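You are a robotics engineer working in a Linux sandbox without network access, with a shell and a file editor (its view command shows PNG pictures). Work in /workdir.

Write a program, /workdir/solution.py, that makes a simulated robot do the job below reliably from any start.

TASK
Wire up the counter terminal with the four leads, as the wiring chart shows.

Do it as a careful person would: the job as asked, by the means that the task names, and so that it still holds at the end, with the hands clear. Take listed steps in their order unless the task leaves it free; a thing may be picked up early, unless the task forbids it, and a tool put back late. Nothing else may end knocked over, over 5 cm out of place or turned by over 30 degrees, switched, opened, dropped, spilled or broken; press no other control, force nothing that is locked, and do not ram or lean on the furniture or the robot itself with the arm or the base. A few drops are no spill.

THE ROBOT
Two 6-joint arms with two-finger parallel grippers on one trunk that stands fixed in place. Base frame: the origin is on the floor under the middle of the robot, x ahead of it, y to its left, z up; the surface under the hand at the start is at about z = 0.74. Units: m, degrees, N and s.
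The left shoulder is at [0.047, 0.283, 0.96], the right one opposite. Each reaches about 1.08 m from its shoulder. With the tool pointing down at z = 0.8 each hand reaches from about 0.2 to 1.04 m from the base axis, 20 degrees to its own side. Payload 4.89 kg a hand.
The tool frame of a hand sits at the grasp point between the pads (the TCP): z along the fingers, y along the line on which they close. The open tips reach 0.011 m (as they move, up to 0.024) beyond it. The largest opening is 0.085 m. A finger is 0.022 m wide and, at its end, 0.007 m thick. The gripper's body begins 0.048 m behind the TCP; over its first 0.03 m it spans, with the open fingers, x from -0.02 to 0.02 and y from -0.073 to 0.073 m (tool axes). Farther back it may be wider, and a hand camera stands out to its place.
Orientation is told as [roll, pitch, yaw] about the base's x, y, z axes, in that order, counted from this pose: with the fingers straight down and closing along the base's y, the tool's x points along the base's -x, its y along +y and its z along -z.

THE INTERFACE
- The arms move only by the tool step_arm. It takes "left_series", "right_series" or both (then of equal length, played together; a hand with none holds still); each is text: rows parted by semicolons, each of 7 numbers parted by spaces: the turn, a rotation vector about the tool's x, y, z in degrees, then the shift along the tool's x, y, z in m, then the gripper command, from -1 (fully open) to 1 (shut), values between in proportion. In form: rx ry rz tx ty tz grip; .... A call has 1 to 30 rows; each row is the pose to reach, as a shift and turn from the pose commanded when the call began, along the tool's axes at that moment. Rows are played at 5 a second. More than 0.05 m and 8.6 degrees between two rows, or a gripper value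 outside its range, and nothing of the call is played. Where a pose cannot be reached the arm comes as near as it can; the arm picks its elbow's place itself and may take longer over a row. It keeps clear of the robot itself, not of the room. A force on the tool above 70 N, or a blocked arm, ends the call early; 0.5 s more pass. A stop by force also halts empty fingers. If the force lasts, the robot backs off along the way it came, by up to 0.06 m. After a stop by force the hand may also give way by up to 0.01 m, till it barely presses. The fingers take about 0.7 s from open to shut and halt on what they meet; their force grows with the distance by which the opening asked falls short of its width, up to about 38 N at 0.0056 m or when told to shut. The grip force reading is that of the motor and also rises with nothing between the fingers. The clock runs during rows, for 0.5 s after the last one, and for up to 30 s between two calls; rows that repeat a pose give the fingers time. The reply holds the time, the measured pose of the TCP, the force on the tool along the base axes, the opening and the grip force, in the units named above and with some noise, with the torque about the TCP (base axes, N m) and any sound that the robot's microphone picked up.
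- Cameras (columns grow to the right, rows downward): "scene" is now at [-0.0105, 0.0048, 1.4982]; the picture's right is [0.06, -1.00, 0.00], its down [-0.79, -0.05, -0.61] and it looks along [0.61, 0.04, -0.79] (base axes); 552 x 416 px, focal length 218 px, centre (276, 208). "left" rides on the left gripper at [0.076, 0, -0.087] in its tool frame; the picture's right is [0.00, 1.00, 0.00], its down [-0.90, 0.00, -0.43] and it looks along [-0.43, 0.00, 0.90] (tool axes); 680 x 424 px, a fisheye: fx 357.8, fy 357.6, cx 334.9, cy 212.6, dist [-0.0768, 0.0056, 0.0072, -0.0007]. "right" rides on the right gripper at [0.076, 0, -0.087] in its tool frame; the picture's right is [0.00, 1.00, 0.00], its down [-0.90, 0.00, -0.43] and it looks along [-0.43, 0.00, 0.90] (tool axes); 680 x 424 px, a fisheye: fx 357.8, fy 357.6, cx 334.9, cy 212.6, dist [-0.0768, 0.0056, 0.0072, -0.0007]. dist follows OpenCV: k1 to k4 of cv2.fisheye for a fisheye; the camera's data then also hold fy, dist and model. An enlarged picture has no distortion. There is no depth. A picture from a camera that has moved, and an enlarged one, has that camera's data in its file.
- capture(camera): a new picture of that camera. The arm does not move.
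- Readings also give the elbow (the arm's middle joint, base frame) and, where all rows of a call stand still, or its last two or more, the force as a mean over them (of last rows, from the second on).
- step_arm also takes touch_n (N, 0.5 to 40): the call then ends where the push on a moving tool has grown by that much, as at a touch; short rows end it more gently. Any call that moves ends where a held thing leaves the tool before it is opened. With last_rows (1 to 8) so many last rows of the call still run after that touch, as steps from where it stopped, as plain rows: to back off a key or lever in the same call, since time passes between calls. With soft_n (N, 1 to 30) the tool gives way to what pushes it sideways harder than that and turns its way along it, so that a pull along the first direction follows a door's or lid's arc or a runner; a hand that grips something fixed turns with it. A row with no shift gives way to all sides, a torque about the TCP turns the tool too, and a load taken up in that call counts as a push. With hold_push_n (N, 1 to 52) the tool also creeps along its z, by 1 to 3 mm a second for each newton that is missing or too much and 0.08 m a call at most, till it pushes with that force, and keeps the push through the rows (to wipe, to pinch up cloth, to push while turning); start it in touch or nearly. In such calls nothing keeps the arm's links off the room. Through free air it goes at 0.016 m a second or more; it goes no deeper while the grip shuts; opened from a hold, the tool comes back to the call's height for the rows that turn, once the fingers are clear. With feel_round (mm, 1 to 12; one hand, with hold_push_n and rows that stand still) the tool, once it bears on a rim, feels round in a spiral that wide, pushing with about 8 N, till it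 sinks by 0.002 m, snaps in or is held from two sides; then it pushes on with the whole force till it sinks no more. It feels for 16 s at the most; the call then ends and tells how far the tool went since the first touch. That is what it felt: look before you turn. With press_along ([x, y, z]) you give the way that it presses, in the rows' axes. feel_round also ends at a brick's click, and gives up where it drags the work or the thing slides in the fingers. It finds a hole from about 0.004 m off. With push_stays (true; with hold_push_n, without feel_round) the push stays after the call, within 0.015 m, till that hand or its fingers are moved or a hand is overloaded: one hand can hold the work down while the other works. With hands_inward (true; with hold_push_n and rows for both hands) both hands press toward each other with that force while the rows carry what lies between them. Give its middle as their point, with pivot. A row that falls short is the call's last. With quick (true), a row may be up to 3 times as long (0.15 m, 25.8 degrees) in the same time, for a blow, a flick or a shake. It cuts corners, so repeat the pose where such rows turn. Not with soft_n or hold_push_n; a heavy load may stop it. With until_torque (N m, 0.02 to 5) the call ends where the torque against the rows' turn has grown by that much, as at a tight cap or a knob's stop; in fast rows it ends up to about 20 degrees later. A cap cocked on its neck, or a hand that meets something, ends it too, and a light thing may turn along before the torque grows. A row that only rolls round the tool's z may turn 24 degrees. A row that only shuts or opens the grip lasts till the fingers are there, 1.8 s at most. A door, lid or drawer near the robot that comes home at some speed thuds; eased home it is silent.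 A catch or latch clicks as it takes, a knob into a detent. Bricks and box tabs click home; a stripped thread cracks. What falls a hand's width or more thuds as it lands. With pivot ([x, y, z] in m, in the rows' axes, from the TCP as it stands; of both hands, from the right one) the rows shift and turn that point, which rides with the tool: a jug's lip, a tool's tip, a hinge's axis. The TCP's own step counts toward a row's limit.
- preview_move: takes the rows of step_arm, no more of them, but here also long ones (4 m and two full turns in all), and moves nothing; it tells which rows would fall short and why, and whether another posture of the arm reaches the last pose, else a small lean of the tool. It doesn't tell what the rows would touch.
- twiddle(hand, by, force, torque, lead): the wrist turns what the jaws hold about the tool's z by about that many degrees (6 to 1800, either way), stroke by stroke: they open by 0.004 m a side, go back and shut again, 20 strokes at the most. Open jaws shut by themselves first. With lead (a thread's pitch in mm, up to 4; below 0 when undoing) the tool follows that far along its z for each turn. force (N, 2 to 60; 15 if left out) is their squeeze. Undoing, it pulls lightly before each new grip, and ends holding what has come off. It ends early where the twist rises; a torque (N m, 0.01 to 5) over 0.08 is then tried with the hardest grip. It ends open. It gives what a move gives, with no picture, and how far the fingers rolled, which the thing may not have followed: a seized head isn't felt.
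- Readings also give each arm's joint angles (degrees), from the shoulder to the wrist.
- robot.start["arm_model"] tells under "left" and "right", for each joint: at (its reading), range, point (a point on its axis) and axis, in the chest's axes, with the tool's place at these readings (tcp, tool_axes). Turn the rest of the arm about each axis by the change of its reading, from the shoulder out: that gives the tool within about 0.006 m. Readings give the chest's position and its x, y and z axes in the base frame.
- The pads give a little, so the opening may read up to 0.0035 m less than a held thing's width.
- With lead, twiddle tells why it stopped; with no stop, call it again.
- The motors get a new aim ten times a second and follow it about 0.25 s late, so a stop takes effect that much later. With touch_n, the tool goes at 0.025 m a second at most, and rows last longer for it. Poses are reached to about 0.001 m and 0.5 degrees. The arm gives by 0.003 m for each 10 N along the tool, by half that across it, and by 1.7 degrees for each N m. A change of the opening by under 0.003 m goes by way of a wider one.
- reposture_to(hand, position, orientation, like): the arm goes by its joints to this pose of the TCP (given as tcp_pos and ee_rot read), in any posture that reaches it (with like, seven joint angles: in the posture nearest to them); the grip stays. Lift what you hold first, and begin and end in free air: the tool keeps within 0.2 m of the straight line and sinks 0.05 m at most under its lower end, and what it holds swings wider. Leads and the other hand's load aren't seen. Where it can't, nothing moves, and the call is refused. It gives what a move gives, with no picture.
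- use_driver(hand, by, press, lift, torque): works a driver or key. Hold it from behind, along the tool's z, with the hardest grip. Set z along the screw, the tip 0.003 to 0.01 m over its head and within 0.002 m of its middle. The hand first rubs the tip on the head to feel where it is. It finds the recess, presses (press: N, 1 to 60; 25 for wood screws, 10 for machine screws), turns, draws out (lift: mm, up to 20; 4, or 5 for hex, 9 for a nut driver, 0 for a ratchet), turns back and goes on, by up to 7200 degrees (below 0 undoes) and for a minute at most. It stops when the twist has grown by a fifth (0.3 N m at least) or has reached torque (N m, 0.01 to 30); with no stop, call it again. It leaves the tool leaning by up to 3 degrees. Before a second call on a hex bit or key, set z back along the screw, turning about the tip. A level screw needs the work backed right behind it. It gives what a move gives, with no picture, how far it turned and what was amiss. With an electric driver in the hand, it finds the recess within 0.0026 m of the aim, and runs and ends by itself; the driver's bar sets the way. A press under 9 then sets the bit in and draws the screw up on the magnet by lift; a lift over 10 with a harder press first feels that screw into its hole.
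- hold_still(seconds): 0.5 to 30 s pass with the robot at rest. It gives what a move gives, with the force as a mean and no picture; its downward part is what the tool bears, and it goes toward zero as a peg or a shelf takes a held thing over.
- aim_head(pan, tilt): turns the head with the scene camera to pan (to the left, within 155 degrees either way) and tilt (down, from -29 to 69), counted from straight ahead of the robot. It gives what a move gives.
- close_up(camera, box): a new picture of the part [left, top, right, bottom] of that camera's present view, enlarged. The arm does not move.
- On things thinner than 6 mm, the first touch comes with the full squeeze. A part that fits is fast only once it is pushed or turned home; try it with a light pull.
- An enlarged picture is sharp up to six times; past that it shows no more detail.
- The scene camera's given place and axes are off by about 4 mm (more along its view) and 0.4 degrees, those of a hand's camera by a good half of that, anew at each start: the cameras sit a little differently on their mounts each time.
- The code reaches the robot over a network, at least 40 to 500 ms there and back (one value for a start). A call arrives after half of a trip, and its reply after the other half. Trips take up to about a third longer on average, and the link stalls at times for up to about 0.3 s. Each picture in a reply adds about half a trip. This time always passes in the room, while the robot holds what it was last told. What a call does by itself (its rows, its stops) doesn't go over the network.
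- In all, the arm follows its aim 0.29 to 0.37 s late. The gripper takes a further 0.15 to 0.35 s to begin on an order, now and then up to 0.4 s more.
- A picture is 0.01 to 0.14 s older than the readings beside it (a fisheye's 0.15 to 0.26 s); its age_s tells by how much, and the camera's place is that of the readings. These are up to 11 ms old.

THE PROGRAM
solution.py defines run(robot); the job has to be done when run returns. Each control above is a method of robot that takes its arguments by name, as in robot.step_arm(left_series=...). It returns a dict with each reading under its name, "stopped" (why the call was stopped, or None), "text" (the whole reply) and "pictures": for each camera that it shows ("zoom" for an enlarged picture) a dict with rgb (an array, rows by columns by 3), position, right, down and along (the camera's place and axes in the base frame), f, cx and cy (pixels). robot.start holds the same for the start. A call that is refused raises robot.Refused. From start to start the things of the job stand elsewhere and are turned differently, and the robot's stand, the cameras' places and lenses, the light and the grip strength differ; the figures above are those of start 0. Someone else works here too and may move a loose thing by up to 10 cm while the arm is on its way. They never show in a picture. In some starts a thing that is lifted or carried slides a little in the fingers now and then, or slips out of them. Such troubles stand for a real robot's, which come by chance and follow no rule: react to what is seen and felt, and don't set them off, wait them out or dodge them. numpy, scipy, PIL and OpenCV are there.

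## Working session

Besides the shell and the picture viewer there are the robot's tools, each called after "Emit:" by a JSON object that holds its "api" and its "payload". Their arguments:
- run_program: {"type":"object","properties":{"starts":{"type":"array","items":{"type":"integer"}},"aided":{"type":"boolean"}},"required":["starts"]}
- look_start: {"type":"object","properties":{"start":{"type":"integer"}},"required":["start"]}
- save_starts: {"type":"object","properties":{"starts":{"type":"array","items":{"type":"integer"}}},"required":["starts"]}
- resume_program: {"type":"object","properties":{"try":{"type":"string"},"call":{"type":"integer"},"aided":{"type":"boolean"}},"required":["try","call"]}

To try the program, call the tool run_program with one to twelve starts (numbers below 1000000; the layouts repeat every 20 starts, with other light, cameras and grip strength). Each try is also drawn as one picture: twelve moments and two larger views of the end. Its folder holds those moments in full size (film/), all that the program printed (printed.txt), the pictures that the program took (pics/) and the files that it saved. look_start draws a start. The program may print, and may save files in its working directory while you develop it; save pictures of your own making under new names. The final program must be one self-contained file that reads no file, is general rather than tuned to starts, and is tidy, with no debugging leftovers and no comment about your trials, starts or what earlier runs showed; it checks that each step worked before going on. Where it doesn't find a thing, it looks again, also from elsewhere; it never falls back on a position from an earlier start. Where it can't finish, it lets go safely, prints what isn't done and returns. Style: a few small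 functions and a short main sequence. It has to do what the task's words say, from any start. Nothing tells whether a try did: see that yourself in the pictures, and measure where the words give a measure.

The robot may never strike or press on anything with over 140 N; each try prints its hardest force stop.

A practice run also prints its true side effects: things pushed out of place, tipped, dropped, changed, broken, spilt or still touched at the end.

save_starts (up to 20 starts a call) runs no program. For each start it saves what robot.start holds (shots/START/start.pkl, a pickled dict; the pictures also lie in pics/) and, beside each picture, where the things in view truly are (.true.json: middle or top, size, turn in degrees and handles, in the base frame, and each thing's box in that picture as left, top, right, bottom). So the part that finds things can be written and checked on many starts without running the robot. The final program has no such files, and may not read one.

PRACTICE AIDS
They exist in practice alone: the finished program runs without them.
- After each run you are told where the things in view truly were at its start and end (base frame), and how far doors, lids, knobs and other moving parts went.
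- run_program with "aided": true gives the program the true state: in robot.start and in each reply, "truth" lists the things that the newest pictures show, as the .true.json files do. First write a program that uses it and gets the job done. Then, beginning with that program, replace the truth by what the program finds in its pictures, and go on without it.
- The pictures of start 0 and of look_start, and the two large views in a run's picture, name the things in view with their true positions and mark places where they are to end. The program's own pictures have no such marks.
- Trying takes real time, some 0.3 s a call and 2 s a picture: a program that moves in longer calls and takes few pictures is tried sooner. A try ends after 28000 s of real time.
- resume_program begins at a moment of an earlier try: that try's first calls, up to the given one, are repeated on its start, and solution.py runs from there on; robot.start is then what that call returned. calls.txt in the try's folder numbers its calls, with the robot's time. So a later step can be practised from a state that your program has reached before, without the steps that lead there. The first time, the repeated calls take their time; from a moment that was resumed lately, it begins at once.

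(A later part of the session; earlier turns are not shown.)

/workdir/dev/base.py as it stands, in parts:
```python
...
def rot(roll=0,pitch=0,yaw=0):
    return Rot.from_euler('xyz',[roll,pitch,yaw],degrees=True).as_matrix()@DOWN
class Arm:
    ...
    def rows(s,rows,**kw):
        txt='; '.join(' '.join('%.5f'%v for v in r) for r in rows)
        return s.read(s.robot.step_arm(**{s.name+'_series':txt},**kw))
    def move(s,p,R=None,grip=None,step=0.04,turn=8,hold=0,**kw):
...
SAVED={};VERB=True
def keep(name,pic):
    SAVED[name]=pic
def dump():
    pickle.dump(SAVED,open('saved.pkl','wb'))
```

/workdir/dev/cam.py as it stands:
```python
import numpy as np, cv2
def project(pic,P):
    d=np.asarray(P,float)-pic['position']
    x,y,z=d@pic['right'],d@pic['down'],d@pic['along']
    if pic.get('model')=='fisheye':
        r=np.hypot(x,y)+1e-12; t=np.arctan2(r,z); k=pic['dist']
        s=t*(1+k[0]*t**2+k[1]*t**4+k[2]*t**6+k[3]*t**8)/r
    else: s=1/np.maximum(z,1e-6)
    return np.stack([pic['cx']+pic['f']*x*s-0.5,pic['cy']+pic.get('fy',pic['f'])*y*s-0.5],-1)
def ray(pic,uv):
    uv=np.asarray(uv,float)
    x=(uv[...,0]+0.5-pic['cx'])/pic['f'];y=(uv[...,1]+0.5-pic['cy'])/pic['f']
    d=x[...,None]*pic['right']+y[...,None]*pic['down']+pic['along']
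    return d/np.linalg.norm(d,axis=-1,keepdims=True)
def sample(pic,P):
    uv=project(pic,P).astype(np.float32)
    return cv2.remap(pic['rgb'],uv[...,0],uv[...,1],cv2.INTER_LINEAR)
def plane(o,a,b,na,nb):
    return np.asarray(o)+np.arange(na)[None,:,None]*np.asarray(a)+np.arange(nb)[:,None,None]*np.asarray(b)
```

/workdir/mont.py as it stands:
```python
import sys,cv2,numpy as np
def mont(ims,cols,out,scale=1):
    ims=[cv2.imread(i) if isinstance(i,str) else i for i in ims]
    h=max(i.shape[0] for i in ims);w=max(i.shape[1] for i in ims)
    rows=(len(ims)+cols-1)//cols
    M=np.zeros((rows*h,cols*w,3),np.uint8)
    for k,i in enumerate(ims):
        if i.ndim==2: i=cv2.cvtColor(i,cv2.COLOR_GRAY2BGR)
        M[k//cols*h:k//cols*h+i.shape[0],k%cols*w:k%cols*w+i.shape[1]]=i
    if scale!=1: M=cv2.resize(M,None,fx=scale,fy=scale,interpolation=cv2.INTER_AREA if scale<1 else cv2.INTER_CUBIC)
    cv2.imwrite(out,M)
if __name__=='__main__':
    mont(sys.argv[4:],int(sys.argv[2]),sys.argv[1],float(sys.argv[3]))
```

View /workdir/v/a.png

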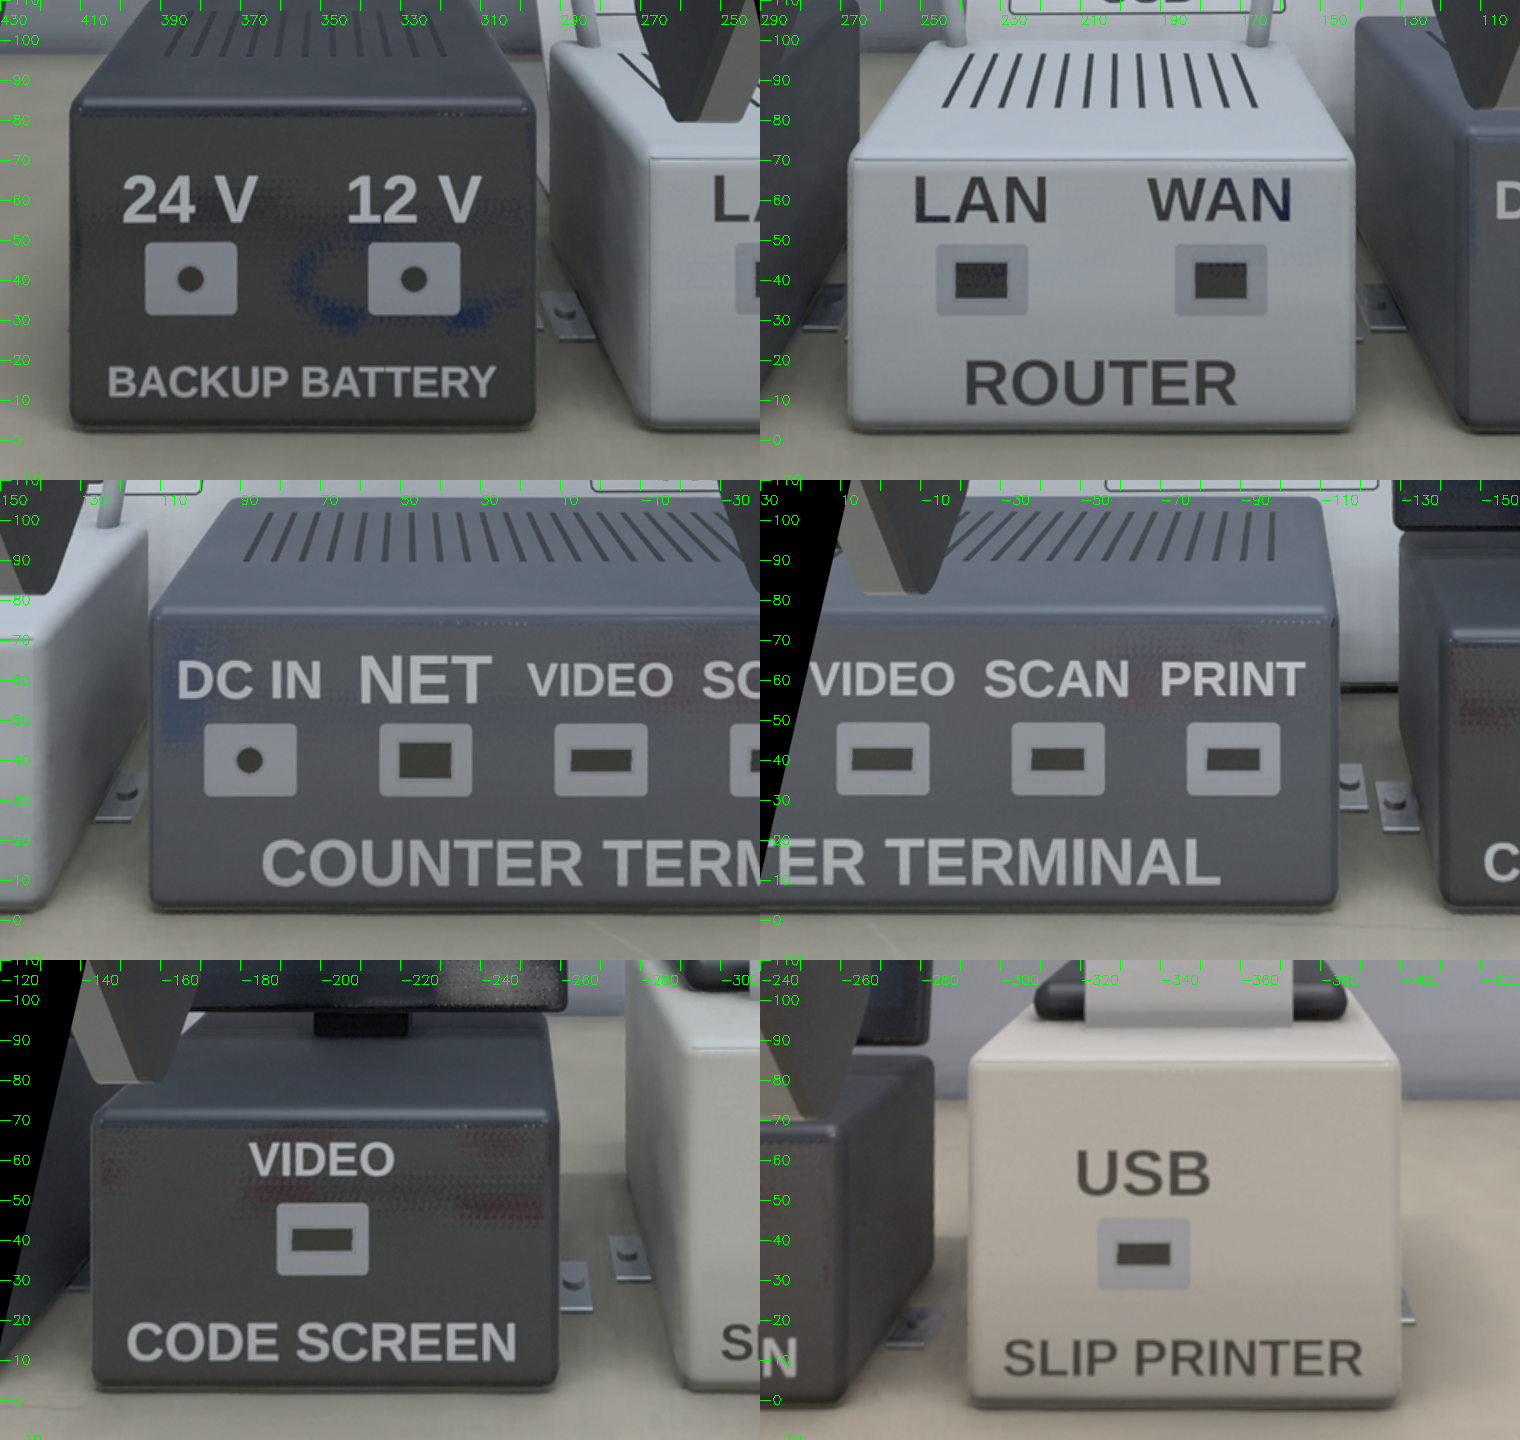

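```bash
cd /workdir; cat > dev/geo.py <<'E'
import sys; sys.path.insert(0,'.')
from mont import *
from dev.cam import *
import pickle,time
from scipy import ndimage
from scipy.optimize import least_squares
from scipy.spatial.transform import Rotation as Rot
np.set_printoptions(precision=2,suppress=True,linewidth=200)
HOLE={'black':(6.5,6.5),'blue':(13,8.8),'red':(15.2,5.6),'white':(13.2,5.6)}
SOCK=[(383,'black',.2),(327,'black',.2),(235,'blue',1.15),(175,'blue',1.15),(88,'black',.5),(44,'blue',.5),(0,'red',.5),(-44,'white',.5),(-88,'white',.5),(-200,'red',.2),(-335,'white',1.15)]
def tmpl(kind,face,mm,half=(14,11)):
    u,v=np.meshgrid(np.arange(-round(half[0]/mm),round(half[0]/mm)+1)*mm,np.arange(-round(half[1]/mm),round(half[1]/mm)+1)*mm)
    box=lambda w,h:np.clip(0.5-np.maximum(abs(u)-w/2,abs(v)-h/2)/mm,0,1)
    hole=np.clip(0.5-(np.hypot(u,v)-3.25)/mm,0,1) if kind=='black' else box(*HOLE[kind])
    return cv2.GaussianBlur((face+(1-face)*box(23,18)-hole).astype(np.float32),(0,0),0.7)
def coarse(pics):
    xs=np.arange(0.66,0.96,0.002);T=[tmpl(k,f,1) for _,k,f in SOCK]
    M=np.zeros((len(SOCK),len(xs),1201),np.float32)
    for pic in pics:
        for i,x in enumerate(xs):
            im=sample(pic,plane([x,0.614,0.789],[0,-0.001,0],[0,0,-0.001],1229,23)).mean(2).astype(np.float32)
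            im+=np.random.randn(*im.shape).astype(np.float32)*2
            for j,t in enumerate(T):
                M[j,i]=np.maximum(M[j,i],cv2.matchTemplate(im,t,cv2.TM_CCOEFF_NORMED)[0])
    M=ndimage.gaussian_filter(ndimage.maximum_filter(M**3,(1,5,5)),(0,1,1))
    best=(0,)
    for yaw in np.radians(np.arange(-15,15.1,0.5)):
        t=sum(ndimage.shift(m,(s*np.sin(yaw)/2,s*np.cos(yaw)),order=0) for m,(s,_,_) in zip(M,SOCK))
        i,j=np.unravel_index(t.argmax(),t.shape)
        best=max(best,(t.max(),xs[i],0.6-j*0.001,yaw))
    return best
def fine(pic,p,yaw,kind,face):
    a=np.array([np.sin(yaw),-np.cos(yaw),0])*2e-4;b=np.array([0,0,-2e-4])
    P=plane(p-100*a-85*b,a,b,201,171)
    uv=project(pic,P)
    if uv.min()<0 or uv.max()>679: return None
    im=sample(pic,P).mean(2).astype(np.float32)
    m=cv2.matchTemplate(im,tmpl(kind,face,0.2),cv2.TM_CCOEFF_NORMED)
    i,j=np.unravel_index(m.argmax(),m.shape)
    if m.max()<0.8 or not(0<i<60 and 0<j<60): return None
    sp=lambda l,c,r:0.5*(l-r)/(l-2*c+r)
    return project(pic,p+(j-30+sp(*m[i,j-1:j+2]))*a+(i-30+sp(*m[i-1:i+2,j]))*b),m.max()
def fix(pic,c):
    A=np.stack([pic['right'],pic['down'],pic['along']],1)
    B=A@Rot.from_rotvec(c[3:]).as_matrix()
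    return dict(pic,position=pic['position']+A@c[:3],right=B[:,0],down=B[:,1],along=B[:,2])
if __name__=='__main__':
  for n in range(20):
    S=pickle.load(open(f'survey/{n}.pkl','rb'))
    t=time.time()
    sc,x,y,yaw=coarse([S['w_left1'],S['w_left3'],S['w_right1']])
    pos=lambda q,s:np.array([q[0]-s*np.sin(q[2])/1000,q[1]+s*np.cos(q[2])/1000,0.778])
    obs=[]
    for k,pic in S.items():
        if k.startswith('z_'):
            for j,(s,kind,face) in enumerate(SOCK):
                r=fine(pic,pos((x,y,yaw),s),yaw,kind,face)
                if r: obs.append((k,j,r[0],r[1]))
    def res(q):
        return np.concatenate([(project(fix(S[k],q[3:9] if 'left' in k else q[9:15]),pos(q,SOCK[j][0]+q[15+j]))-uv)/0.3 for k,j,uv,_ in obs]+[q[3:15]/np.array(([0.002]*3+[0.004]*3)*2),q[15:]/3,[q[21]*100]])
    r=least_squares(res,np.r_[x,y,yaw,np.zeros(23)],x_scale='jac')
    q=r.x
    print(n,'%.1f'%sc,np.array([x*1000,y*1000,np.degrees(yaw)]),q[:2]*1000,'%.2f'%np.degrees(q[2]),len(obs),'rms %.2f'%(0.3*r.fun[:2*len(obs)].std()),'min %.2f'%min(o[3] for o in obs),q[15:].round(1))
    if n<5:print('      ',q[3:6]*1000,np.degrees(q[6:9]),q[9:12]*1000,np.degrees(q[12:15]),time.time()-t)
E
python3 dev/geo.py
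```

```text
0 9.8 [736.   1.   0.] [734.98   1.05] -0.03 24 rms 0.27 min 0.96 [ 0.   0.   0.1  0.2  0.1  0.1 -0.   0.   0.   0.1  0.1]
       [-0.14 -0.7   0.54] [ 0.01 -0.12  0.2 ] [ 0.68 -0.91 -0.95] [ 0.06 -0.06  0.14] 2.789048671722412
1 9.4 [784.   0.  -1.] [779.97   0.23] -0.01 28 rms 0.28 min 0.94 [-0.1 -0.   0.1  0.1 -0.2 -0.1 -0.   0.1  0.1  0.4  0.4]
       [ 0.34 -2.01 -0.55] [ 0.11  0.06 -0.04] [ 2.1   0.56 -0.14] [-0.08 -0.13  0.07] 2.587120294570923
2 9.8 [730.   1.   0.] [728.82   1.39] -0.02 24 rms 0.27 min 0.96 [ 0.1  0.  -0.1 -0.   0.   0.  -0.   0.1  0.1 -0.  -0. ]
       [-0.06 -0.48  1.22] [ 0.15  0.06 -0.01] [ 0.83 -2.55  0.25] [ 0.19  0.01 -0.08] 2.5886638164520264
3 8.1 [838.    4.   -1.5] [830.33   1.17] 0.02 29 rms 0.17 min 0.92 [ 0.3  0.2  0.2  0.2 -0.  -0.  -0.  -0.  -0.   0.   0.2]
       [-0.9  -3.52 -2.33] [ 0.3  -0.28  0.  ] [0.88 0.02 2.98] [ 0.01 -0.12 -0.36] 2.666853427886963
4 7.4 [738.   5.  -1.] [731.16  -0.33] 0.04 16 rms 0.15 min 0.87 [ 0.1  0.1  0.2  0.2  0.1  0.1 -0.   0.  -0.2  0.   0. ]
       [-1.62 -3.87  0.15] [ 0.22 -0.08 -0.02] [ 1.75 -2.49  2.46] [0.14 0.02 0.05] 2.5083165168762207
5 8.9 [780.  -5.   0.] [775.98  -2.94] -0.07 14 rms 0.13 min 0.95 [ 0.1  0.   0.  -0.1 -0.1 -0.1  0.  -0.  -0.   0.   0. ]
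6 9.8 [780.   -2.    0.5] [780.72  -1.59] -0.11 27 rms 0.29 min 0.94 [ 0.2  0.3  0.5  0.4  0.2  0.1 -0.  -0.1 -0.2 -0.2 -0.2]
7 8.2 [ 740.  -101.     0.5] [730.96 -99.71] -0.03 23 rms 0.17 min 0.91 [ 0.1  0.1 -0.   0.1 -0.  -0.  -0.  -0.1 -0.   0.1 -0. ]
8 9.5 [730.  49.   0.] [730.6   49.78] 0.09 22 rms 0.28 min 0.94 [-0.8 -0.6 -0.4 -0.2 -0.  -0.1  0.   0.   0.2  0.5  0.5]
9 9.9 [732.   -1.    0.5] [729.69  -0.15] -0.12 24 rms 0.66 min 0.95 [ 1.1  0.5 -0.3  0.1  0.3  0.2 -0.  -0.1 -0.1  0.4  0.4]
10 9.7 [ 838.  -103.     0.5] [ 832.96 -100.78] 0.15 27 rms 0.52 min 0.94 [ 1.5  1.3  1.   1.   0.6  0.3 -0.  -0.5 -0.4 -1.1 -2.8]
11 8.8 [834.   2.  -1.] [828.8    0.48] -0.07 28 rms 0.23 min 0.93 [ 0.2  0.2  0.1  0.1 -0.  -0.  -0.  -0.  -0.1  0.  -0.1]
12 9.6 [734. 102.   0.] [730.77 100.58] 0.01 21 rms 0.31 min 0.94 [ 0.   0.2  0.3  0.3  0.  -0.  -0.   0.   0.2  0.2  0.2]
13 9.6 [784.   51.    0.5] [779.41  49.9 ] 0.12 23 rms 0.32 min 0.93 [ 0.   0.2  0.1 -0.1 -0.2 -0.  -0.   0.1  0.1  0.1  0.2]
14 9.8 [734.    1.    0.5] [732.93   2.69] -0.04 24 rms 0.30 min 0.93 [ 0.8  0.6  0.2  0.3  0.2  0.1 -0.  -0.1 -0.1 -0.  -0.2]
15 9.7 [832. 100.   0.] [828.99  98.97] -0.08 29 rms 0.25 min 0.95 [-0.2 -0.1  0.1  0.  -0.1  0.   0.   0.1  0.   0.1  0. ]
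16 9.7 [734.   0.   0.] [730.27   1.59] 0.01 24 rms 0.45 min 0.94 [-0.  -0.1 -0.1 -0.   0.   0.   0.  -0.1 -0.1 -0.3 -0.6]
17 9.0 [736.  -1.   0.] [730.29  -1.25] -0.00 24 rms 0.32 min 0.93 [ 0.1  0.1  0.2  0.2  0.1  0.1 -0.   0.   0.   0.2  0.1]
18 9.6 [730.    1.    0.5] [732.67   0.95] 0.03 24 rms 0.26 min 0.94 [ 0.1  0.1 -0.   0.1  0.   0.  -0.   0.1  0.2  0.3  0.2]
19 7.9 [740.    1.    0.5] [731.13  -0.34] -0.06 23 rms 0.28 min 0.91 [ 0.   0.   0.1 -0.   0.  -0.   0.  -0.1 -0.2 -0.3 -0.1]
```

```bash
cd /workdir; cat dev/base.py dev/cam.py > solution.py; cat >> solution.py <<'E'
def zoom(robot,A,P,half,name):
    t=A.R.T@(np.array(P)-A.p)-np.array([0.076,0,-0.087])
    cam=dict(robot.start['pictures'][A.name],position=np.zeros(3),right=np.array([0,1.,0]),down=np.array([-.9025,0,-.4306]),along=np.array([-.4306,0,.9025]))
    u,v=project(cam,t)
    u=np.clip(u,half,680-half);v=np.clip(v,half,424-half)
    keep(name,robot.close_up(camera=A.name,box=[int(u-half),int(v-half),int(u+half),int(v+half)])['pictures']['zoom'])
    SAVED[name]['state']={k:v for k,v in A.r.items() if k not in('pictures','text')}
def run(robot):
    L=Arm(robot,'left');R=Arm(robot,'right')
    T=[t for t in robot.start['truth'] if 'plug' in t['name']]
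    R.move([0.45,-0.5,1.1])
    for A,ids,sg in((L,(1,3),1),(R,(5,7),-1)):
      for i in ids:
        t=T[i];c=np.array(t['centre']);yaw=(t['yaw']+90+180)%360-180
        d=np.array([np.cos(np.radians(yaw)),np.sin(np.radians(yaw)),0])
        A.move(c+d*0.05+[0,0,0.08],rot(0,15,yaw))
        zoom(robot,A,c,90,f'top{i}')
        A.move(c-np.array([0.05,0,0])+[0,0,0.06],rot(0,-35,0))
        zoom(robot,A,c,90,f'side{i}')
      A.move([0.45,sg*0.5,1.1],rot())
    t=T[5];c=np.array(t['centre']);yaw=t['yaw']+90
    d=np.array([np.cos(np.radians(yaw)),np.sin(np.radians(yaw)),0])
    G=rot(0,-20,yaw)
    g=c-d*0.008;g[2]=0.766
    R.move(g+[0,0,0.05],G,grip=0.05);R.move(g+[0,0,0.05],G)
    keep('pre',robot.capture(camera='right')['pictures']['right'])
    L.move(c+[-0.1,0.02,0.07],rot(0,-45,0))
    zoom(robot,L,R.p+[0,0,0.02],190,'hand0')
    R.move(g+[0,0,0.05],G,grip=0.6,hold=4)
    zoom(robot,L,R.p,80,'hand1')
    R.move(g+[0,0,0.05],G,grip=0.05,hold=4)
    R.move(g,G,touch_n=5)
    R.move(R.p,R.R,grip=1)
    print(R.r['text'])
    zoom(robot,L,R.p,80,'held0')
    R.move(g+[0,0,0.04],G)
    zoom(robot,L,R.p,80,'held1')
    zoom(robot,R,R.p+d*0.02-[0,0,0.02],90,'held2')
    keep('held3',robot.capture(camera='right')['pictures']['right'])
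    dump()
E
```

```text
(no output)
```

Emit:
{"api": "run_program", "payload": {"starts": [1], "aided": true}}

```text
start 1: the program ran to its end; ended at 65 s after 34 calls; force stops 0; side effects: wire video lead b is still touched; picture: runs/005_start1/film.png
truly, at the start (base frame, m): black power lead middle [0.49, 0.168, 0.742]; black power plug middle [0.456, 0.029, 0.746], turned 176.0 degrees; black power plug middle [0.504, 0.026, 0.746], turned 176.0 degrees; blue network lead middle [0.69, 0.264, 0.742]; blue network plug middle [0.635, 0.141, 0.747], turned 166.0 degrees; blue network plug middle [0.681, 0.13, 0.747], turned 166.0 degrees; red video lead middle [0.656, -0.187, 0.742]; red video plug middle [0.612, -0.062, 0.746], turned 9.0 degrees; red video plug middle [0.66, -0.054, 0.746], turned 9.0 degrees; white printer lead middle [0.565, -0.245, 0.742]; white printer plug middle [0.49, -0.117, 0.746], turned 21.0 degrees; white printer plug middle [0.535, -0.1, 0.746], turned 21.0 degrees
truly, at the end (base frame, m): black power lead middle [0.49, 0.168, 0.742]; black power plug middle [0.456, 0.029, 0.746], turned 176.0 degrees; black power plug middle [0.504, 0.026, 0.746], turned 176.0 degrees; blue network lead middle [0.69, 0.264, 0.742]; blue network plug middle [0.635, 0.141, 0.747], turned 166.0 degrees; blue network plug middle [0.681, 0.13, 0.747], turned 166.0 degrees; red video lead middle [0.655, -0.186, 0.752]; red video plug middle [0.612, -0.062, 0.746], turned 9.0 degrees; red video plug middle [0.659, -0.055, 0.786], turned 9.0 degrees; white printer lead middle [0.565, -0.245, 0.742]; white printer plug middle [0.49, -0.117, 0.746], turned 21.0 degrees; white printer plug middle [0.535, -0.1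, 0.746], turned 21.0 degrees; wiring chart middle [0.983, 0.054, 0.873], turned -89.0 degrees

move left [0.45 0.5  1.1 ] err [-0.0012 -0.0017  0.002 ] [-0.2, -0.2, 0.1] None [-0.3 -0.4 -0.9] 0.0851 21.5
move right [ 0.6522 -0.0046  0.826 ] err [ 0.0002 -0.002  -0.0012] [0.3, 15.1, 98.9] None [-0.8  0.2 -0.3] 0.0851 26.4
move right [ 0.61  -0.054  0.806] err [-0.0005  0.0008 -0.0015] [0.0, -35.2, 0.4] None [ 0.5 -0.4 -0.2] 0.0851 31.2
move right [ 0.5171 -0.0533  0.826 ] err [-0.0001  0.0006 -0.0002] [-0.1, 14.9, 110.6] None [-0.1 -0.3 -0.9] 0.0851 35.4
move right [ 0.485 -0.1    0.806] err [ 0.0005 -0.0009  0.0006] [0.0, -34.9, 0.0] None [0.2 0.2 0.3] 0.0851 39.6
move right [ 0.45 -0.5   1.1 ] err [-0.0002  0.0006  0.0012] [0.2, -0.2, 0.3] None [-0.8  0.3  1.1] 0.0851 43.4
move right [ 0.6613 -0.0619  0.816 ] err [ 0.0014 -0.0006 -0.0046] [0.4, -19.7, 98.7] None [-0.4 -0.1  0.9] 0.0401 47.5
move right [ 0.6613 -0.0619  0.816 ] err [-0.0009 -0.0006  0.0006] [-0.3, -20.1, 99.2] None [-0.4  0.4  0.4] 0.0401 48.5
move left [ 0.56  -0.034  0.816] err [-0.0004  0.0016 -0.0042] [0.4, -44.8, -0.2] None [0.8 0.1 0. ] 0.0851 53.7
move right [ 0.6613 -0.0619  0.816 ] err [ 0.0004 -0.0001 -0.0003] [0.0, -19.9, 99.0] None [ 0.7  0.1 -0.1] 0.017 55.9
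move right [ 0.6613 -0.0619  0.816 ] err [ 0.0004 -0.0001 -0.0003] [0.0, -19.9, 99.0] None [ 0.2 -0.1  0.4] 0.0398 58.2
move right [ 0.6613 -0.0619  0.766 ] err [-0.0003  0.      0.0004] [0.0, -19.9, 99.0] None [-0.4  0.6  0.4] 0.0398 61.0
move right [ 0.661  -0.0619  0.7664] err [0. 0. 0.] [0.0, -19.9, 99.0] None [-0.1  0.9 -0.6] 0.0201 62.4
time_s: 62.4
left_tcp_pos: [0.5596, -0.0325, 0.8117]
left_ee_rot: [0.4, -44.7, -0.3]
left_contact_force: [-0.4, -0.9, 0.6]
left_mean force: [0.27, -0.13, -0.01]
left_wrist_torque: [0.02, 0.03, 0.05]
left_width: 0.0851
left_grip_force: 0.1
left_joint angles: [40.2, 42.5, 0.0, 110.6, 190.2, 117.2, 30.8]
left_elbow: [0.2759, 0.2337, 1.2734]
right_tcp_pos: [0.661, -0.0619, 0.7664]
right_ee_rot: [0.0, -19.9, 99.0]
right_contact_force: [-0.1, 0.9, -0.6]
right_mean force: [0.02, 0.12, 0.02]
right_wrist_torque: [-0.01, 0.02, 0.0]
right_width: 0.0201
right_grip_force: 31.3
right_joint angles: [12.8, 42.5, 0.0, 93.4, 137.3, 70.1, -86.0]
right_elbow: [0.3368, -0.3498, 1.2731]
right joints allow a turn about the tool's z of: [260.0, -90.0]
chest position: [0.0001, -0.0001, 0.96]
chest axes: [[1.0, 0.0, 0.0], [0.0, 1.0, 0.0], [0.0, 0.0, 1.0]]
head pan, tilt: [-2.5, 47.9]
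move right [ 0.6613 -0.0619  0.806 ] err [-0.0003 -0.0011  0.0008] [0.2, -20.1, 98.8] None [-0.1  0.3 -0.4] 0.0201 63.8
```

```bash
cd /workdir; cat > show.py <<'E'
# show.py run cols scale names...
import sys,pickle,fnmatch,glob
from mont import *
d=sorted(glob.glob('runs/'+sys.argv[1]+'*'))[-1]
S=pickle.load(open(d+'/saved.pkl','rb'))
ims=[]
for k in S:
    if any(fnmatch.fnmatch(k,p) for p in sys.argv[4:]) and isinstance(S[k],dict) and 'rgb' in S[k]:
        im=(255*(S[k]['rgb'][::-1,::-1,::-1]/255.)**0.7).astype(np.uint8).copy()
        cv2.putText(im,k,(5,30),0,1,(0,255,0),2);ims.append(im)
mont(ims,int(sys.argv[2]),'v/a.png',float(sys.argv[3]))
E
python3 show.py 0 5 0.58 '*'
```

```text
(no output)
```

View /workdir/v/a.png

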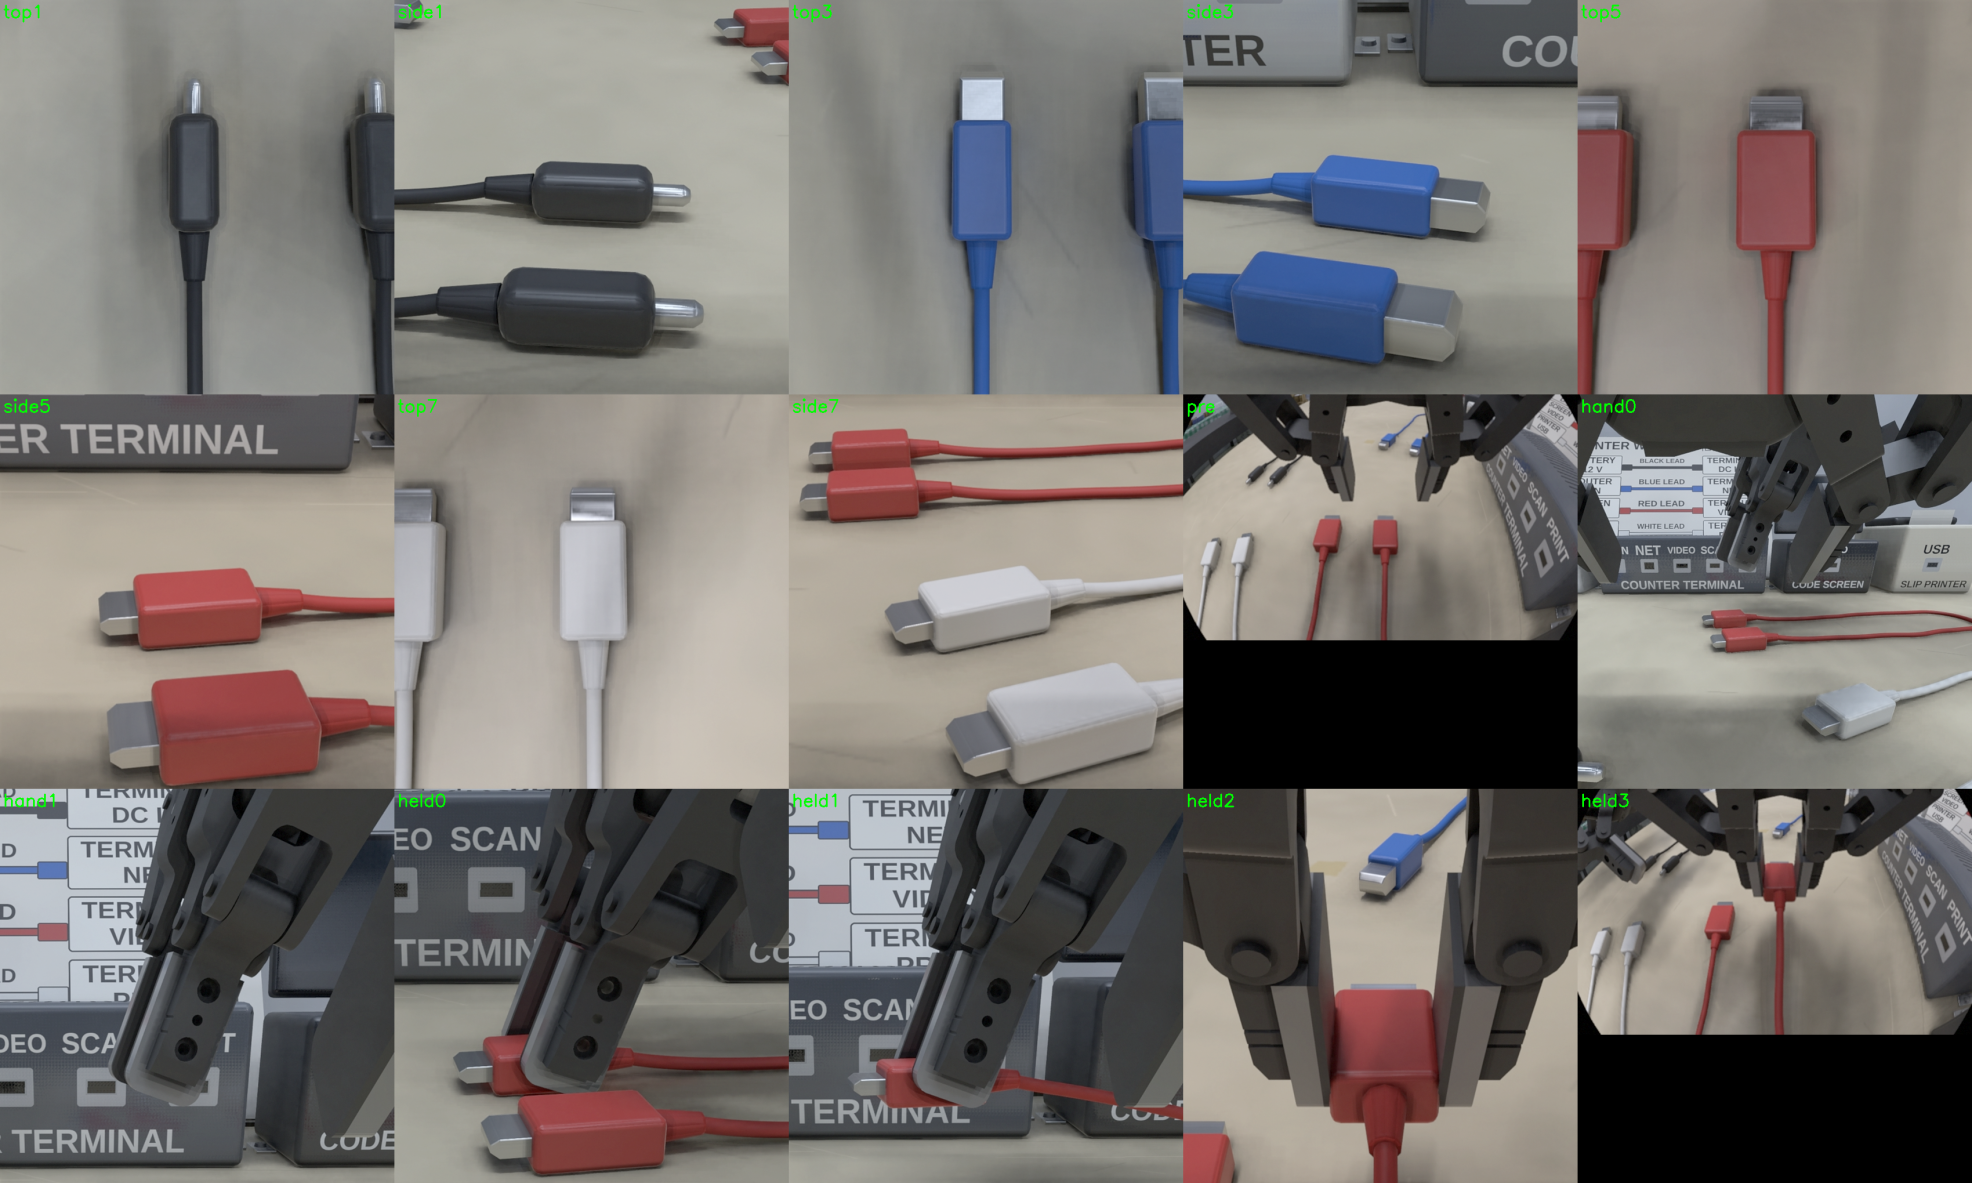

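```bash
cd /workdir; cat > dev/zoom.py <<'E'
def zoom(robot,A,P,half,name):
    t=A.R.T@(np.array(P)-A.p)-np.array([0.076,0,-0.087])
    cam=dict(f=357.8,fy=357.6,cx=334.9,cy=212.6,dist=[-0.0768,0.0056,0.0072,-0.0007],model='fisheye',position=np.zeros(3),right=np.array([0,1.,0]),down=np.array([-.9025,0,-.4306]),along=np.array([-.4306,0,.9025]))
    u,v=project(cam,t)
    u=np.clip(u,half,680-half);v=np.clip(v,half,424-half)
    r=robot.close_up(camera=A.name,box=[int(u-half),int(v-half),int(u+half),int(v+half)])
    keep(name,r['pictures']['zoom'])
    SAVED[name]['state']={k:v for k,v in A.r.items() if k not in('pictures','text')}
    return r
def tr(r,n):
    print([(t['centre'],t['yaw'],t['tilt'],t['foot_top_z']) for t in r.get('truth',[]) if n in t['name'] and 'plug' in t['name']])
def extra(r):
    return [l for l in r['text'].split('\n') if not l.startswith(('left','right','chest','head','time'))]
E
cat dev/base.py dev/cam.py dev/zoom.py > solution.py; cat >> solution.py <<'E'
def run(robot):
    L=Arm(robot,'left');R=Arm(robot,'right');R.grip=1
    L.move([0.5,0.1,0.95],rot(0,-45,0))
    G=rot(0,-20,0)
    R.move([0.72,0,0.7984],G)
    R.move([0.73,0,0.7984],G)
    for ax in (1,2):
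        p0=R.p.copy();o=[]
        for sg in [1]*7+[-1]*9:
            d=np.zeros(3);d[ax]=sg*0.0003
            R.rows([[0,0,0,*(R.R.T@d),1]]);o.append(round(1000*float((R.p-p0)[ax]),1))
        print(ax,o,R.p-p0,R.r['right_ee_rot'])
    L.move([0.68,0.12,0.84],rot(0,-45,-65))
    R.move([0.738,0,0.7984],G)
    R.move([0.742,0,0.7984],G)
    tr(zoom(robot,L,[0.77,0,0.778],60,'a'),'red')
    zoom(robot,R,[0.77,0,0.778],70,'b')
    for i in range(18):
        r=R.rows([[0,0,0,*(R.R.T@[0.001,0,0]),1]]*3)
        print(R.p,r['right_mean force'],r['right_wrist_torque'],extra(r))
        if abs(R.f[0])>20:break
    tr(zoom(robot,L,[0.77,0,0.778],60,'c'),'red')
    zoom(robot,R,[0.77,0,0.778],70,'d')
    dump()
E
```

```text
(no output)
```

Emit:
{"api": "resume_program", "payload": {"try": "005_start1", "call": 31, "aided": true}}

```text
start 1: the program ran to its end; ended at 137 s after 60 calls; force stops 0; side effects: wire video lead b is still touched; picture: runs/006_start1/film.png
truly, at the start (base frame, m): black power lead middle [0.49, 0.168, 0.742]; black power plug middle [0.456, 0.029, 0.746], turned 176.0 degrees; black power plug middle [0.504, 0.026, 0.746], turned 176.0 degrees; blue network lead middle [0.69, 0.264, 0.742]; blue network plug middle [0.635, 0.141, 0.747], turned 166.0 degrees; blue network plug middle [0.681, 0.13, 0.747], turned 166.0 degrees; red video lead middle [0.656, -0.187, 0.742]; red video plug middle [0.612, -0.062, 0.746], turned 9.0 degrees; red video plug middle [0.66, -0.054, 0.746], turned 9.0 degrees; white printer lead middle [0.565, -0.245, 0.742]; white printer plug middle [0.49, -0.117, 0.746], turned 21.0 degrees; white printer plug middle [0.535, -0.1, 0.746], turned 21.0 degrees
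truly, at the end (base frame, m): black power lead middle [0.49, 0.168, 0.742]; black power plug middle [0.456, 0.029, 0.746], turned 176.0 degrees; black power plug middle [0.504, 0.026, 0.746], turned 176.0 degrees; blue network lead middle [0.69, 0.264, 0.742]; blue network plug middle [0.635, 0.141, 0.747], turned 166.0 degrees; blue network plug middle [0.681, 0.13, 0.747], turned 166.0 degrees; red video lead middle [0.666, -0.104, 0.75]; red video plug middle [0.58, -0.016, 0.746], turned 7.0 degrees; red video plug middle [0.763, 0.0, 0.78], turned -90.0 degrees; white printer lead middle [0.565, -0.245, 0.742]; white printer plug middle [0.49, -0.117, 0.746], turned 21.0 degrees; white printer plug middle [0.535, -0.1, 0.746], turned 21.0 degrees; wiring chart middle [0.983, 0.054, 0.873], turned -89.0 degrees
move left [0.5  0.1  0.95] err [0.0007 0.0001 0.0019] [0.1, -45.0, -0.3] None [0.1 0.4 0.3] 0.0851 66.7
move right [0.72   0.     0.7984] err [ 0.0002  0.0016 -0.0007] [0.0, -20.1, -0.1] None [ 0.5 -0.2  0.3] 0.0201 70.2
move right [0.73   0.     0.7984] err [-0.0002 -0.0005  0.0009] [0.1, -20.1, -0.1] None [ 0.2 -1.  -0.4] 0.0201 71.3
1 [-0.2, -0.2, 0.9, 0.9, 0.9, 1.9, 1.8, 1.8, 1.8, 0.8, 0.8, 0.8, 0.8, -0.4, -0.4, -0.4] [ 0.     -0.0004 -0.0001] [0.1, -20.1, -0.1]
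2 [0.0, 0.0, 0.0, 0.0, 1.0, 1.0, 2.0, 0.9, 0.8, 0.8, 0.1, 0.0, 0.0, 0.0, -1.1, -1.1] [ 0.0001  0.0002 -0.0011] [0.1, -20.1, -0.1]
move left [0.68 0.12 0.84] err [-0.0008  0.0019 -0.0006] [-0.2, -45.0, -64.7] None [ 0.1  0.5 -0.2] 0.0851 107.1
move right [0.738  0.     0.7984] err [-0.0004 -0.0001 -0.0005] [0.0, -20.1, -0.1] None [-0.3  0.5 -0.4] 0.0201 108.1
move right [0.742  0.     0.7984] err [ 0.0004 -0.0002 -0.0002] [0.1, -19.6, 0.4] None [ 0.1  1.1 -0.2] 0.0201 109.2
[([0.581, -0.017, 0.746], 6.0, 90, [0.74, 0.752]), ([0.75, 0.0, 0.778], -89.0, 89, [0.771, 0.784])]
[ 0.7434 -0.0003  0.7981] [-0.13, -0.04, -0.37] [-0.02, 0.0, -0.03] []
[ 0.7443 -0.0004  0.7982] [0.02, -0.15, -0.27] [0.0, -0.05, 0.01] []
[ 0.7453 -0.0003  0.798 ] [-0.14, -0.09, -0.2] [0.0, -0.02, 0.03] []
[ 0.7466 -0.0003  0.7992] [0.25, 0.12, 0.02] [0.03, 0.01, -0.01] []
[ 0.7472 -0.0003  0.7998] [-0.72, 0.26, 1.96] [0.0, -0.06, 0.04] []
[ 0.7476 -0.0003  0.7998] [-1.58, 0.09, 3.39] [-0.01, -0.07, 0.01] []
[ 0.7479 -0.0003  0.7999] [-2.07, -0.18, 3.05] [-0.03, -0.03, -0.01] []
[ 0.7488 -0.0002  0.7999] [-3.4, 0.0, 3.38] [0.02, -0.05, 0.03] []
[ 0.7492 -0.0002  0.8   ] [-4.47, -0.43, 3.36] [0.02, -0.03, -0.01] []
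[0.75   0.     0.7999] [-5.65, -0.51, 3.81] [-0.03, 0.02, 0.02] []
[0.7504 0.     0.8   ] [-6.75, -1.33, 3.67] [-0.01, 0.03, -0.03] []
[0.7511 0.0001 0.8001] [-9.32, -1.37, 3.83] [-0.04, 0.07, -0.05] []
[0.7515 0.0001 0.8002] [-10.45, -2.02, 3.93] [-0.02, 0.06, -0.03] []
[ 0.7515 -0.      0.8001] [-11.58, -2.11, 3.76] [-0.01, 0.14, -0.03] []
[0.7535 0.     0.8002] [-9.39, -1.88, 3.79] [0.0, 0.05, -0.05] []
[0.7544 0.     0.8001] [-9.38, -1.42, 3.63] [-0.05, 0.04, -0.07] ['heard: snap']
[ 0.7553 -0.0001  0.8002] [-9.19, -2.06, 4.36] [-0.03, 0.07, -0.06] []
[ 0.7556 -0.0001  0.8001] [-9.63, -1.98, 4.25] [-0.02, 0.07, -0.07] []
[([0.58, -0.016, 0.746], 7.0, 90, [0.74, 0.752]), ([0.763, 0.0, 0.78], -90.0, 91, [0.773, 0.786])]
```

```bash
cd /workdir; head -9 runs/006*/printed.txt; python3 show.py 0 4 0.6 '*'
```

```text
move left [0.5  0.1  0.95] err [0.0007 0.0001 0.0019] [0.1, -45.0, -0.3] None [0.1 0.4 0.3] 0.0851 66.7
move right [0.72   0.     0.7984] err [ 0.0002  0.0016 -0.0007] [0.0, -20.1, -0.1] None [ 0.5 -0.2  0.3] 0.0201 70.2
move right [0.73   0.     0.7984] err [-0.0002 -0.0005  0.0009] [0.1, -20.1, -0.1] None [ 0.2 -1.  -0.4] 0.0201 71.3
1 [-0.2, -0.2, 0.9, 0.9, 0.9, 1.9, 1.8, 1.8, 1.8, 0.8, 0.8, 0.8, 0.8, -0.4, -0.4, -0.4] [ 0.     -0.0004 -0.0001] [0.1, -20.1, -0.1]
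2 [0.0, 0.0, 0.0, 0.0, 1.0, 1.0, 2.0, 0.9, 0.8, 0.8, 0.1, 0.0, 0.0, 0.0, -1.1, -1.1] [ 0.0001  0.0002 -0.0011] [0.1, -20.1, -0.1]
move left [0.68 0.12 0.84] err [-0.0008  0.0019 -0.0006] [-0.2, -45.0, -64.7] None [ 0.1  0.5 -0.2] 0.0851 107.1
move right [0.738  0.     0.7984] err [-0.0004 -0.0001 -0.0005] [0.0, -20.1, -0.1] None [-0.3  0.5 -0.4] 0.0201 108.1
move right [0.742  0.     0.7984] err [ 0.0004 -0.0002 -0.0002] [0.1, -19.6, 0.4] None [ 0.1  1.1 -0.2] 0.0201 109.2
[([0.581, -0.017, 0.746], 6.0, 90, [0.74, 0.752]), ([0.75, 0.0, 0.778], -89.0, 89, [0.771, 0.784])]
```

View /workdir/v/a.png

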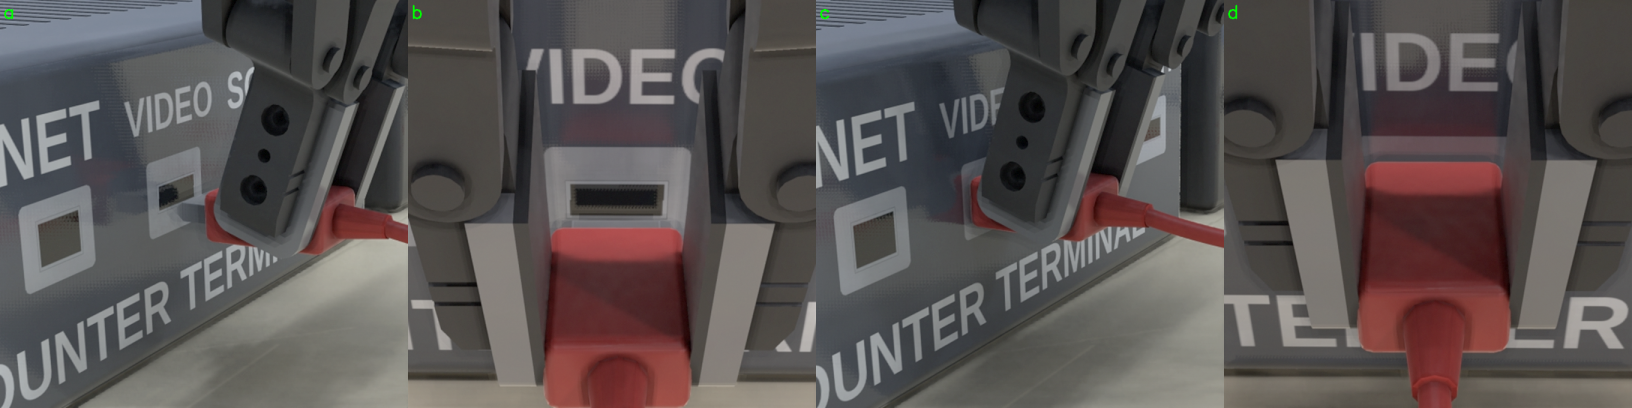

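```bash
cd /workdir; cat dev/base.py dev/cam.py dev/zoom.py > solution.py; cat >> solution.py <<'E'
VERB=False
def run(robot):
    L=Arm(robot,'left');R=Arm(robot,'right');R.grip=1
    G=rot(0,-20,0)
    print(robot.preview_move(right_series='0 0 0 0.1 0 -0.1 1; 0 0 200 0.1 0 -0.1 1; 0 0 0 -0.6 0 -0.1 1'))
    print({k:v for k,v in robot.preview_move(right_series='0 0 0 0.1 0 -0.1 1').items() if k!='truth'})
    for sg in [1]*4+[-1]*18:
        r=R.rows([[0,0,0,*(R.R.T@[sg*0.001,0,0]),1]]*3)
        print(R.p[0],r['right_mean force'],extra(r),end='|')
    for dy,dz in [(2,0),(3,0),(0,3),(0,-3),(2,2)]:
        R.move([0.738,0,0.8004],G)
        R.move([0.741,dy/1000,0.8004+dz/1000],G);p=R.p
        r=R.move([0.763,dy/1000,0.8004+dz/1000],G,step=0.001,touch_n=18)
        print('\n',dy,dz,p,R.p,R.f,r['stopped'],extra(r),end=' ')
        tr(zoom(robot,L,[0.77,0,0.778],60,'c'),'red')
    dump()
E
sed -i "s/print(robot.preview_move(right_series='0 0 0 0.1 0 -0.1 1; 0 0 200 0.1 0 -0.1 1; 0 0 0 -0.6 0 -0.1 1'))/print(robot.preview_move(right_series='0 0 0 0.1 0 -0.1 1; 0 0 200 0.1 0 -0.1 1; 0 0 0 -0.6 0 -0.1 1')['text'])/" solution.py
```

```text
(no output)
```

Emit:
{"api": "resume_program", "payload": {"try": "006_start1", "call": 58, "aided": true}}

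```text
start 1: the program ran to its end; ended at 163 s after 44 calls; force stops 0; side effects: wire video lead b is still touched; picture: runs/007_start1/film.png
truly, at the start (base frame, m): black power lead middle [0.49, 0.168, 0.742]; black power plug middle [0.456, 0.029, 0.746], turned 176.0 degrees; black power plug middle [0.504, 0.026, 0.746], turned 176.0 degrees; blue network lead middle [0.69, 0.264, 0.742]; blue network plug middle [0.635, 0.141, 0.747], turned 166.0 degrees; blue network plug middle [0.681, 0.13, 0.747], turned 166.0 degrees; red video lead middle [0.656, -0.187, 0.742]; red video plug middle [0.612, -0.062, 0.746], turned 9.0 degrees; red video plug middle [0.66, -0.054, 0.746], turned 9.0 degrees; white printer lead middle [0.565, -0.245, 0.742]; white printer plug middle [0.49, -0.117, 0.746], turned 21.0 degrees; white printer plug middle [0.535, -0.1, 0.746], turned 21.0 degrees
truly, at the end (base frame, m): black power lead middle [0.49, 0.168, 0.742]; black power plug middle [0.456, 0.029, 0.746], turned 176.0 degrees; black power plug middle [0.504, 0.026, 0.746], turned 176.0 degrees; blue network lead middle [0.69, 0.264, 0.742]; blue network plug middle [0.635, 0.141, 0.747], turned 166.0 degrees; blue network plug middle [0.681, 0.13, 0.747], turned 166.0 degrees; red video lead middle [0.666, -0.103, 0.752]; red video plug middle [0.578, -0.013, 0.746], turned 10.0 degrees; red video plug middle [0.763, 0.0, 0.781], turned -91.0 degrees; white printer lead middle [0.565, -0.245, 0.742]; white printer plug middle [0.49, -0.117, 0.746], turned 21.0 degrees; white printer plug middle [0.535, -0.1, 0.746], turned 21.0 degrees; wiring chart middle [0.983, 0.054, 0.873], turned -89.0 degrees
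3 0.8   ] [-2.6  0.6  0.1] stopped in row 14 (right hand): the force on the tool changed by as much as was asked; the commanded pose now lies on the row's line, as far along as the tool got ["stopped in row 14 (right hand): the force on the tool changed by as much as was asked; the commanded pose now lies on the row's line, as far along as the tool got"] [([0.581, -0.016, 0.746], 7.0, 90, [0.74, 0.752]), ([0.755, 0.002, 0.779], -90.0, 89, [0.773, 0.786])]

 3 0 [0.7411 0.003  0.7995] [0.7469 0.0025 0.8001] [-1.5  0.7  0.2] stopped in row 14 (right hand): the force on the tool changed by as much as was asked; the commanded pose now lies on the row's line, as far along as the tool got ["stopped in row 14 (right hand): the force on the tool changed by as much as was asked; the commanded pose now lies on the row's line, as far along as the tool got"] [([0.58, -0.015, 0.746], 8.0, 90, [0.74, 0.752]), ([0.755, 0.003, 0.78], -90.0, 89, [0.773, 0.786])]

 0 3 [ 0.7408 -0.0001  0.8034] [0.7558 0.0004 0.8016] [-1.   0.3 -3.8] stopped in row 23 (right hand): the force on the tool changed by as much as was asked; the commanded pose now lies on the row's line, as far along as the tool got ['heard: snap', "stopped in row 23 (right hand): the force on the tool changed by as much as was asked; the commanded pose now lies on the row's line, as far along as the tool got"] [([0.579, -0.014, 0.746], 9.0, 90, [0.74, 0.752]), ([0.763, 0.0, 0.781], -90.0, 87, [0.774, 0.788])]

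 0 -3 [ 0.7402 -0.0001  0.7974] [0.7472 0.0009 0.7963] [-1.9 -0.2 -0.4] stopped in row 16 (right hand): the force on the tool changed by as much as was asked; the commanded pose now lies on the row's line, as far along as the tool got ["stopped in row 16 (right hand): the force on the tool changed by as much as was asked; the commanded pose now lies on the row's line, as far along as the tool got"] [([0.579, -0.014, 0.746], 9.0, 90, [0.74, 0.752]), ([0.755, 0.001, 0.776], -90.0, 88, [0.769, 0.783])]

 2 2 [0.7403 0.002  0.8022] [0.7557 0.0008 0.8017] [-2.3 -3.  -0.5] stopped in row 23 (right hand): the force on the tool changed by as much as was asked; the commanded pose now lies on the row's line, as far along as the tool got ['heard: snap', "stopped in row 23 (right hand): the force on the tool changed by as much as was asked; the commanded pose now lies on the row's line, as far along as the tool got"] [([0.578, -0.013, 0.746], 10.0, 90, [0.74, 0.752]), ([0.763, 0.0, 0.781], -91.0, 87, [0.774, 0.788])]
```

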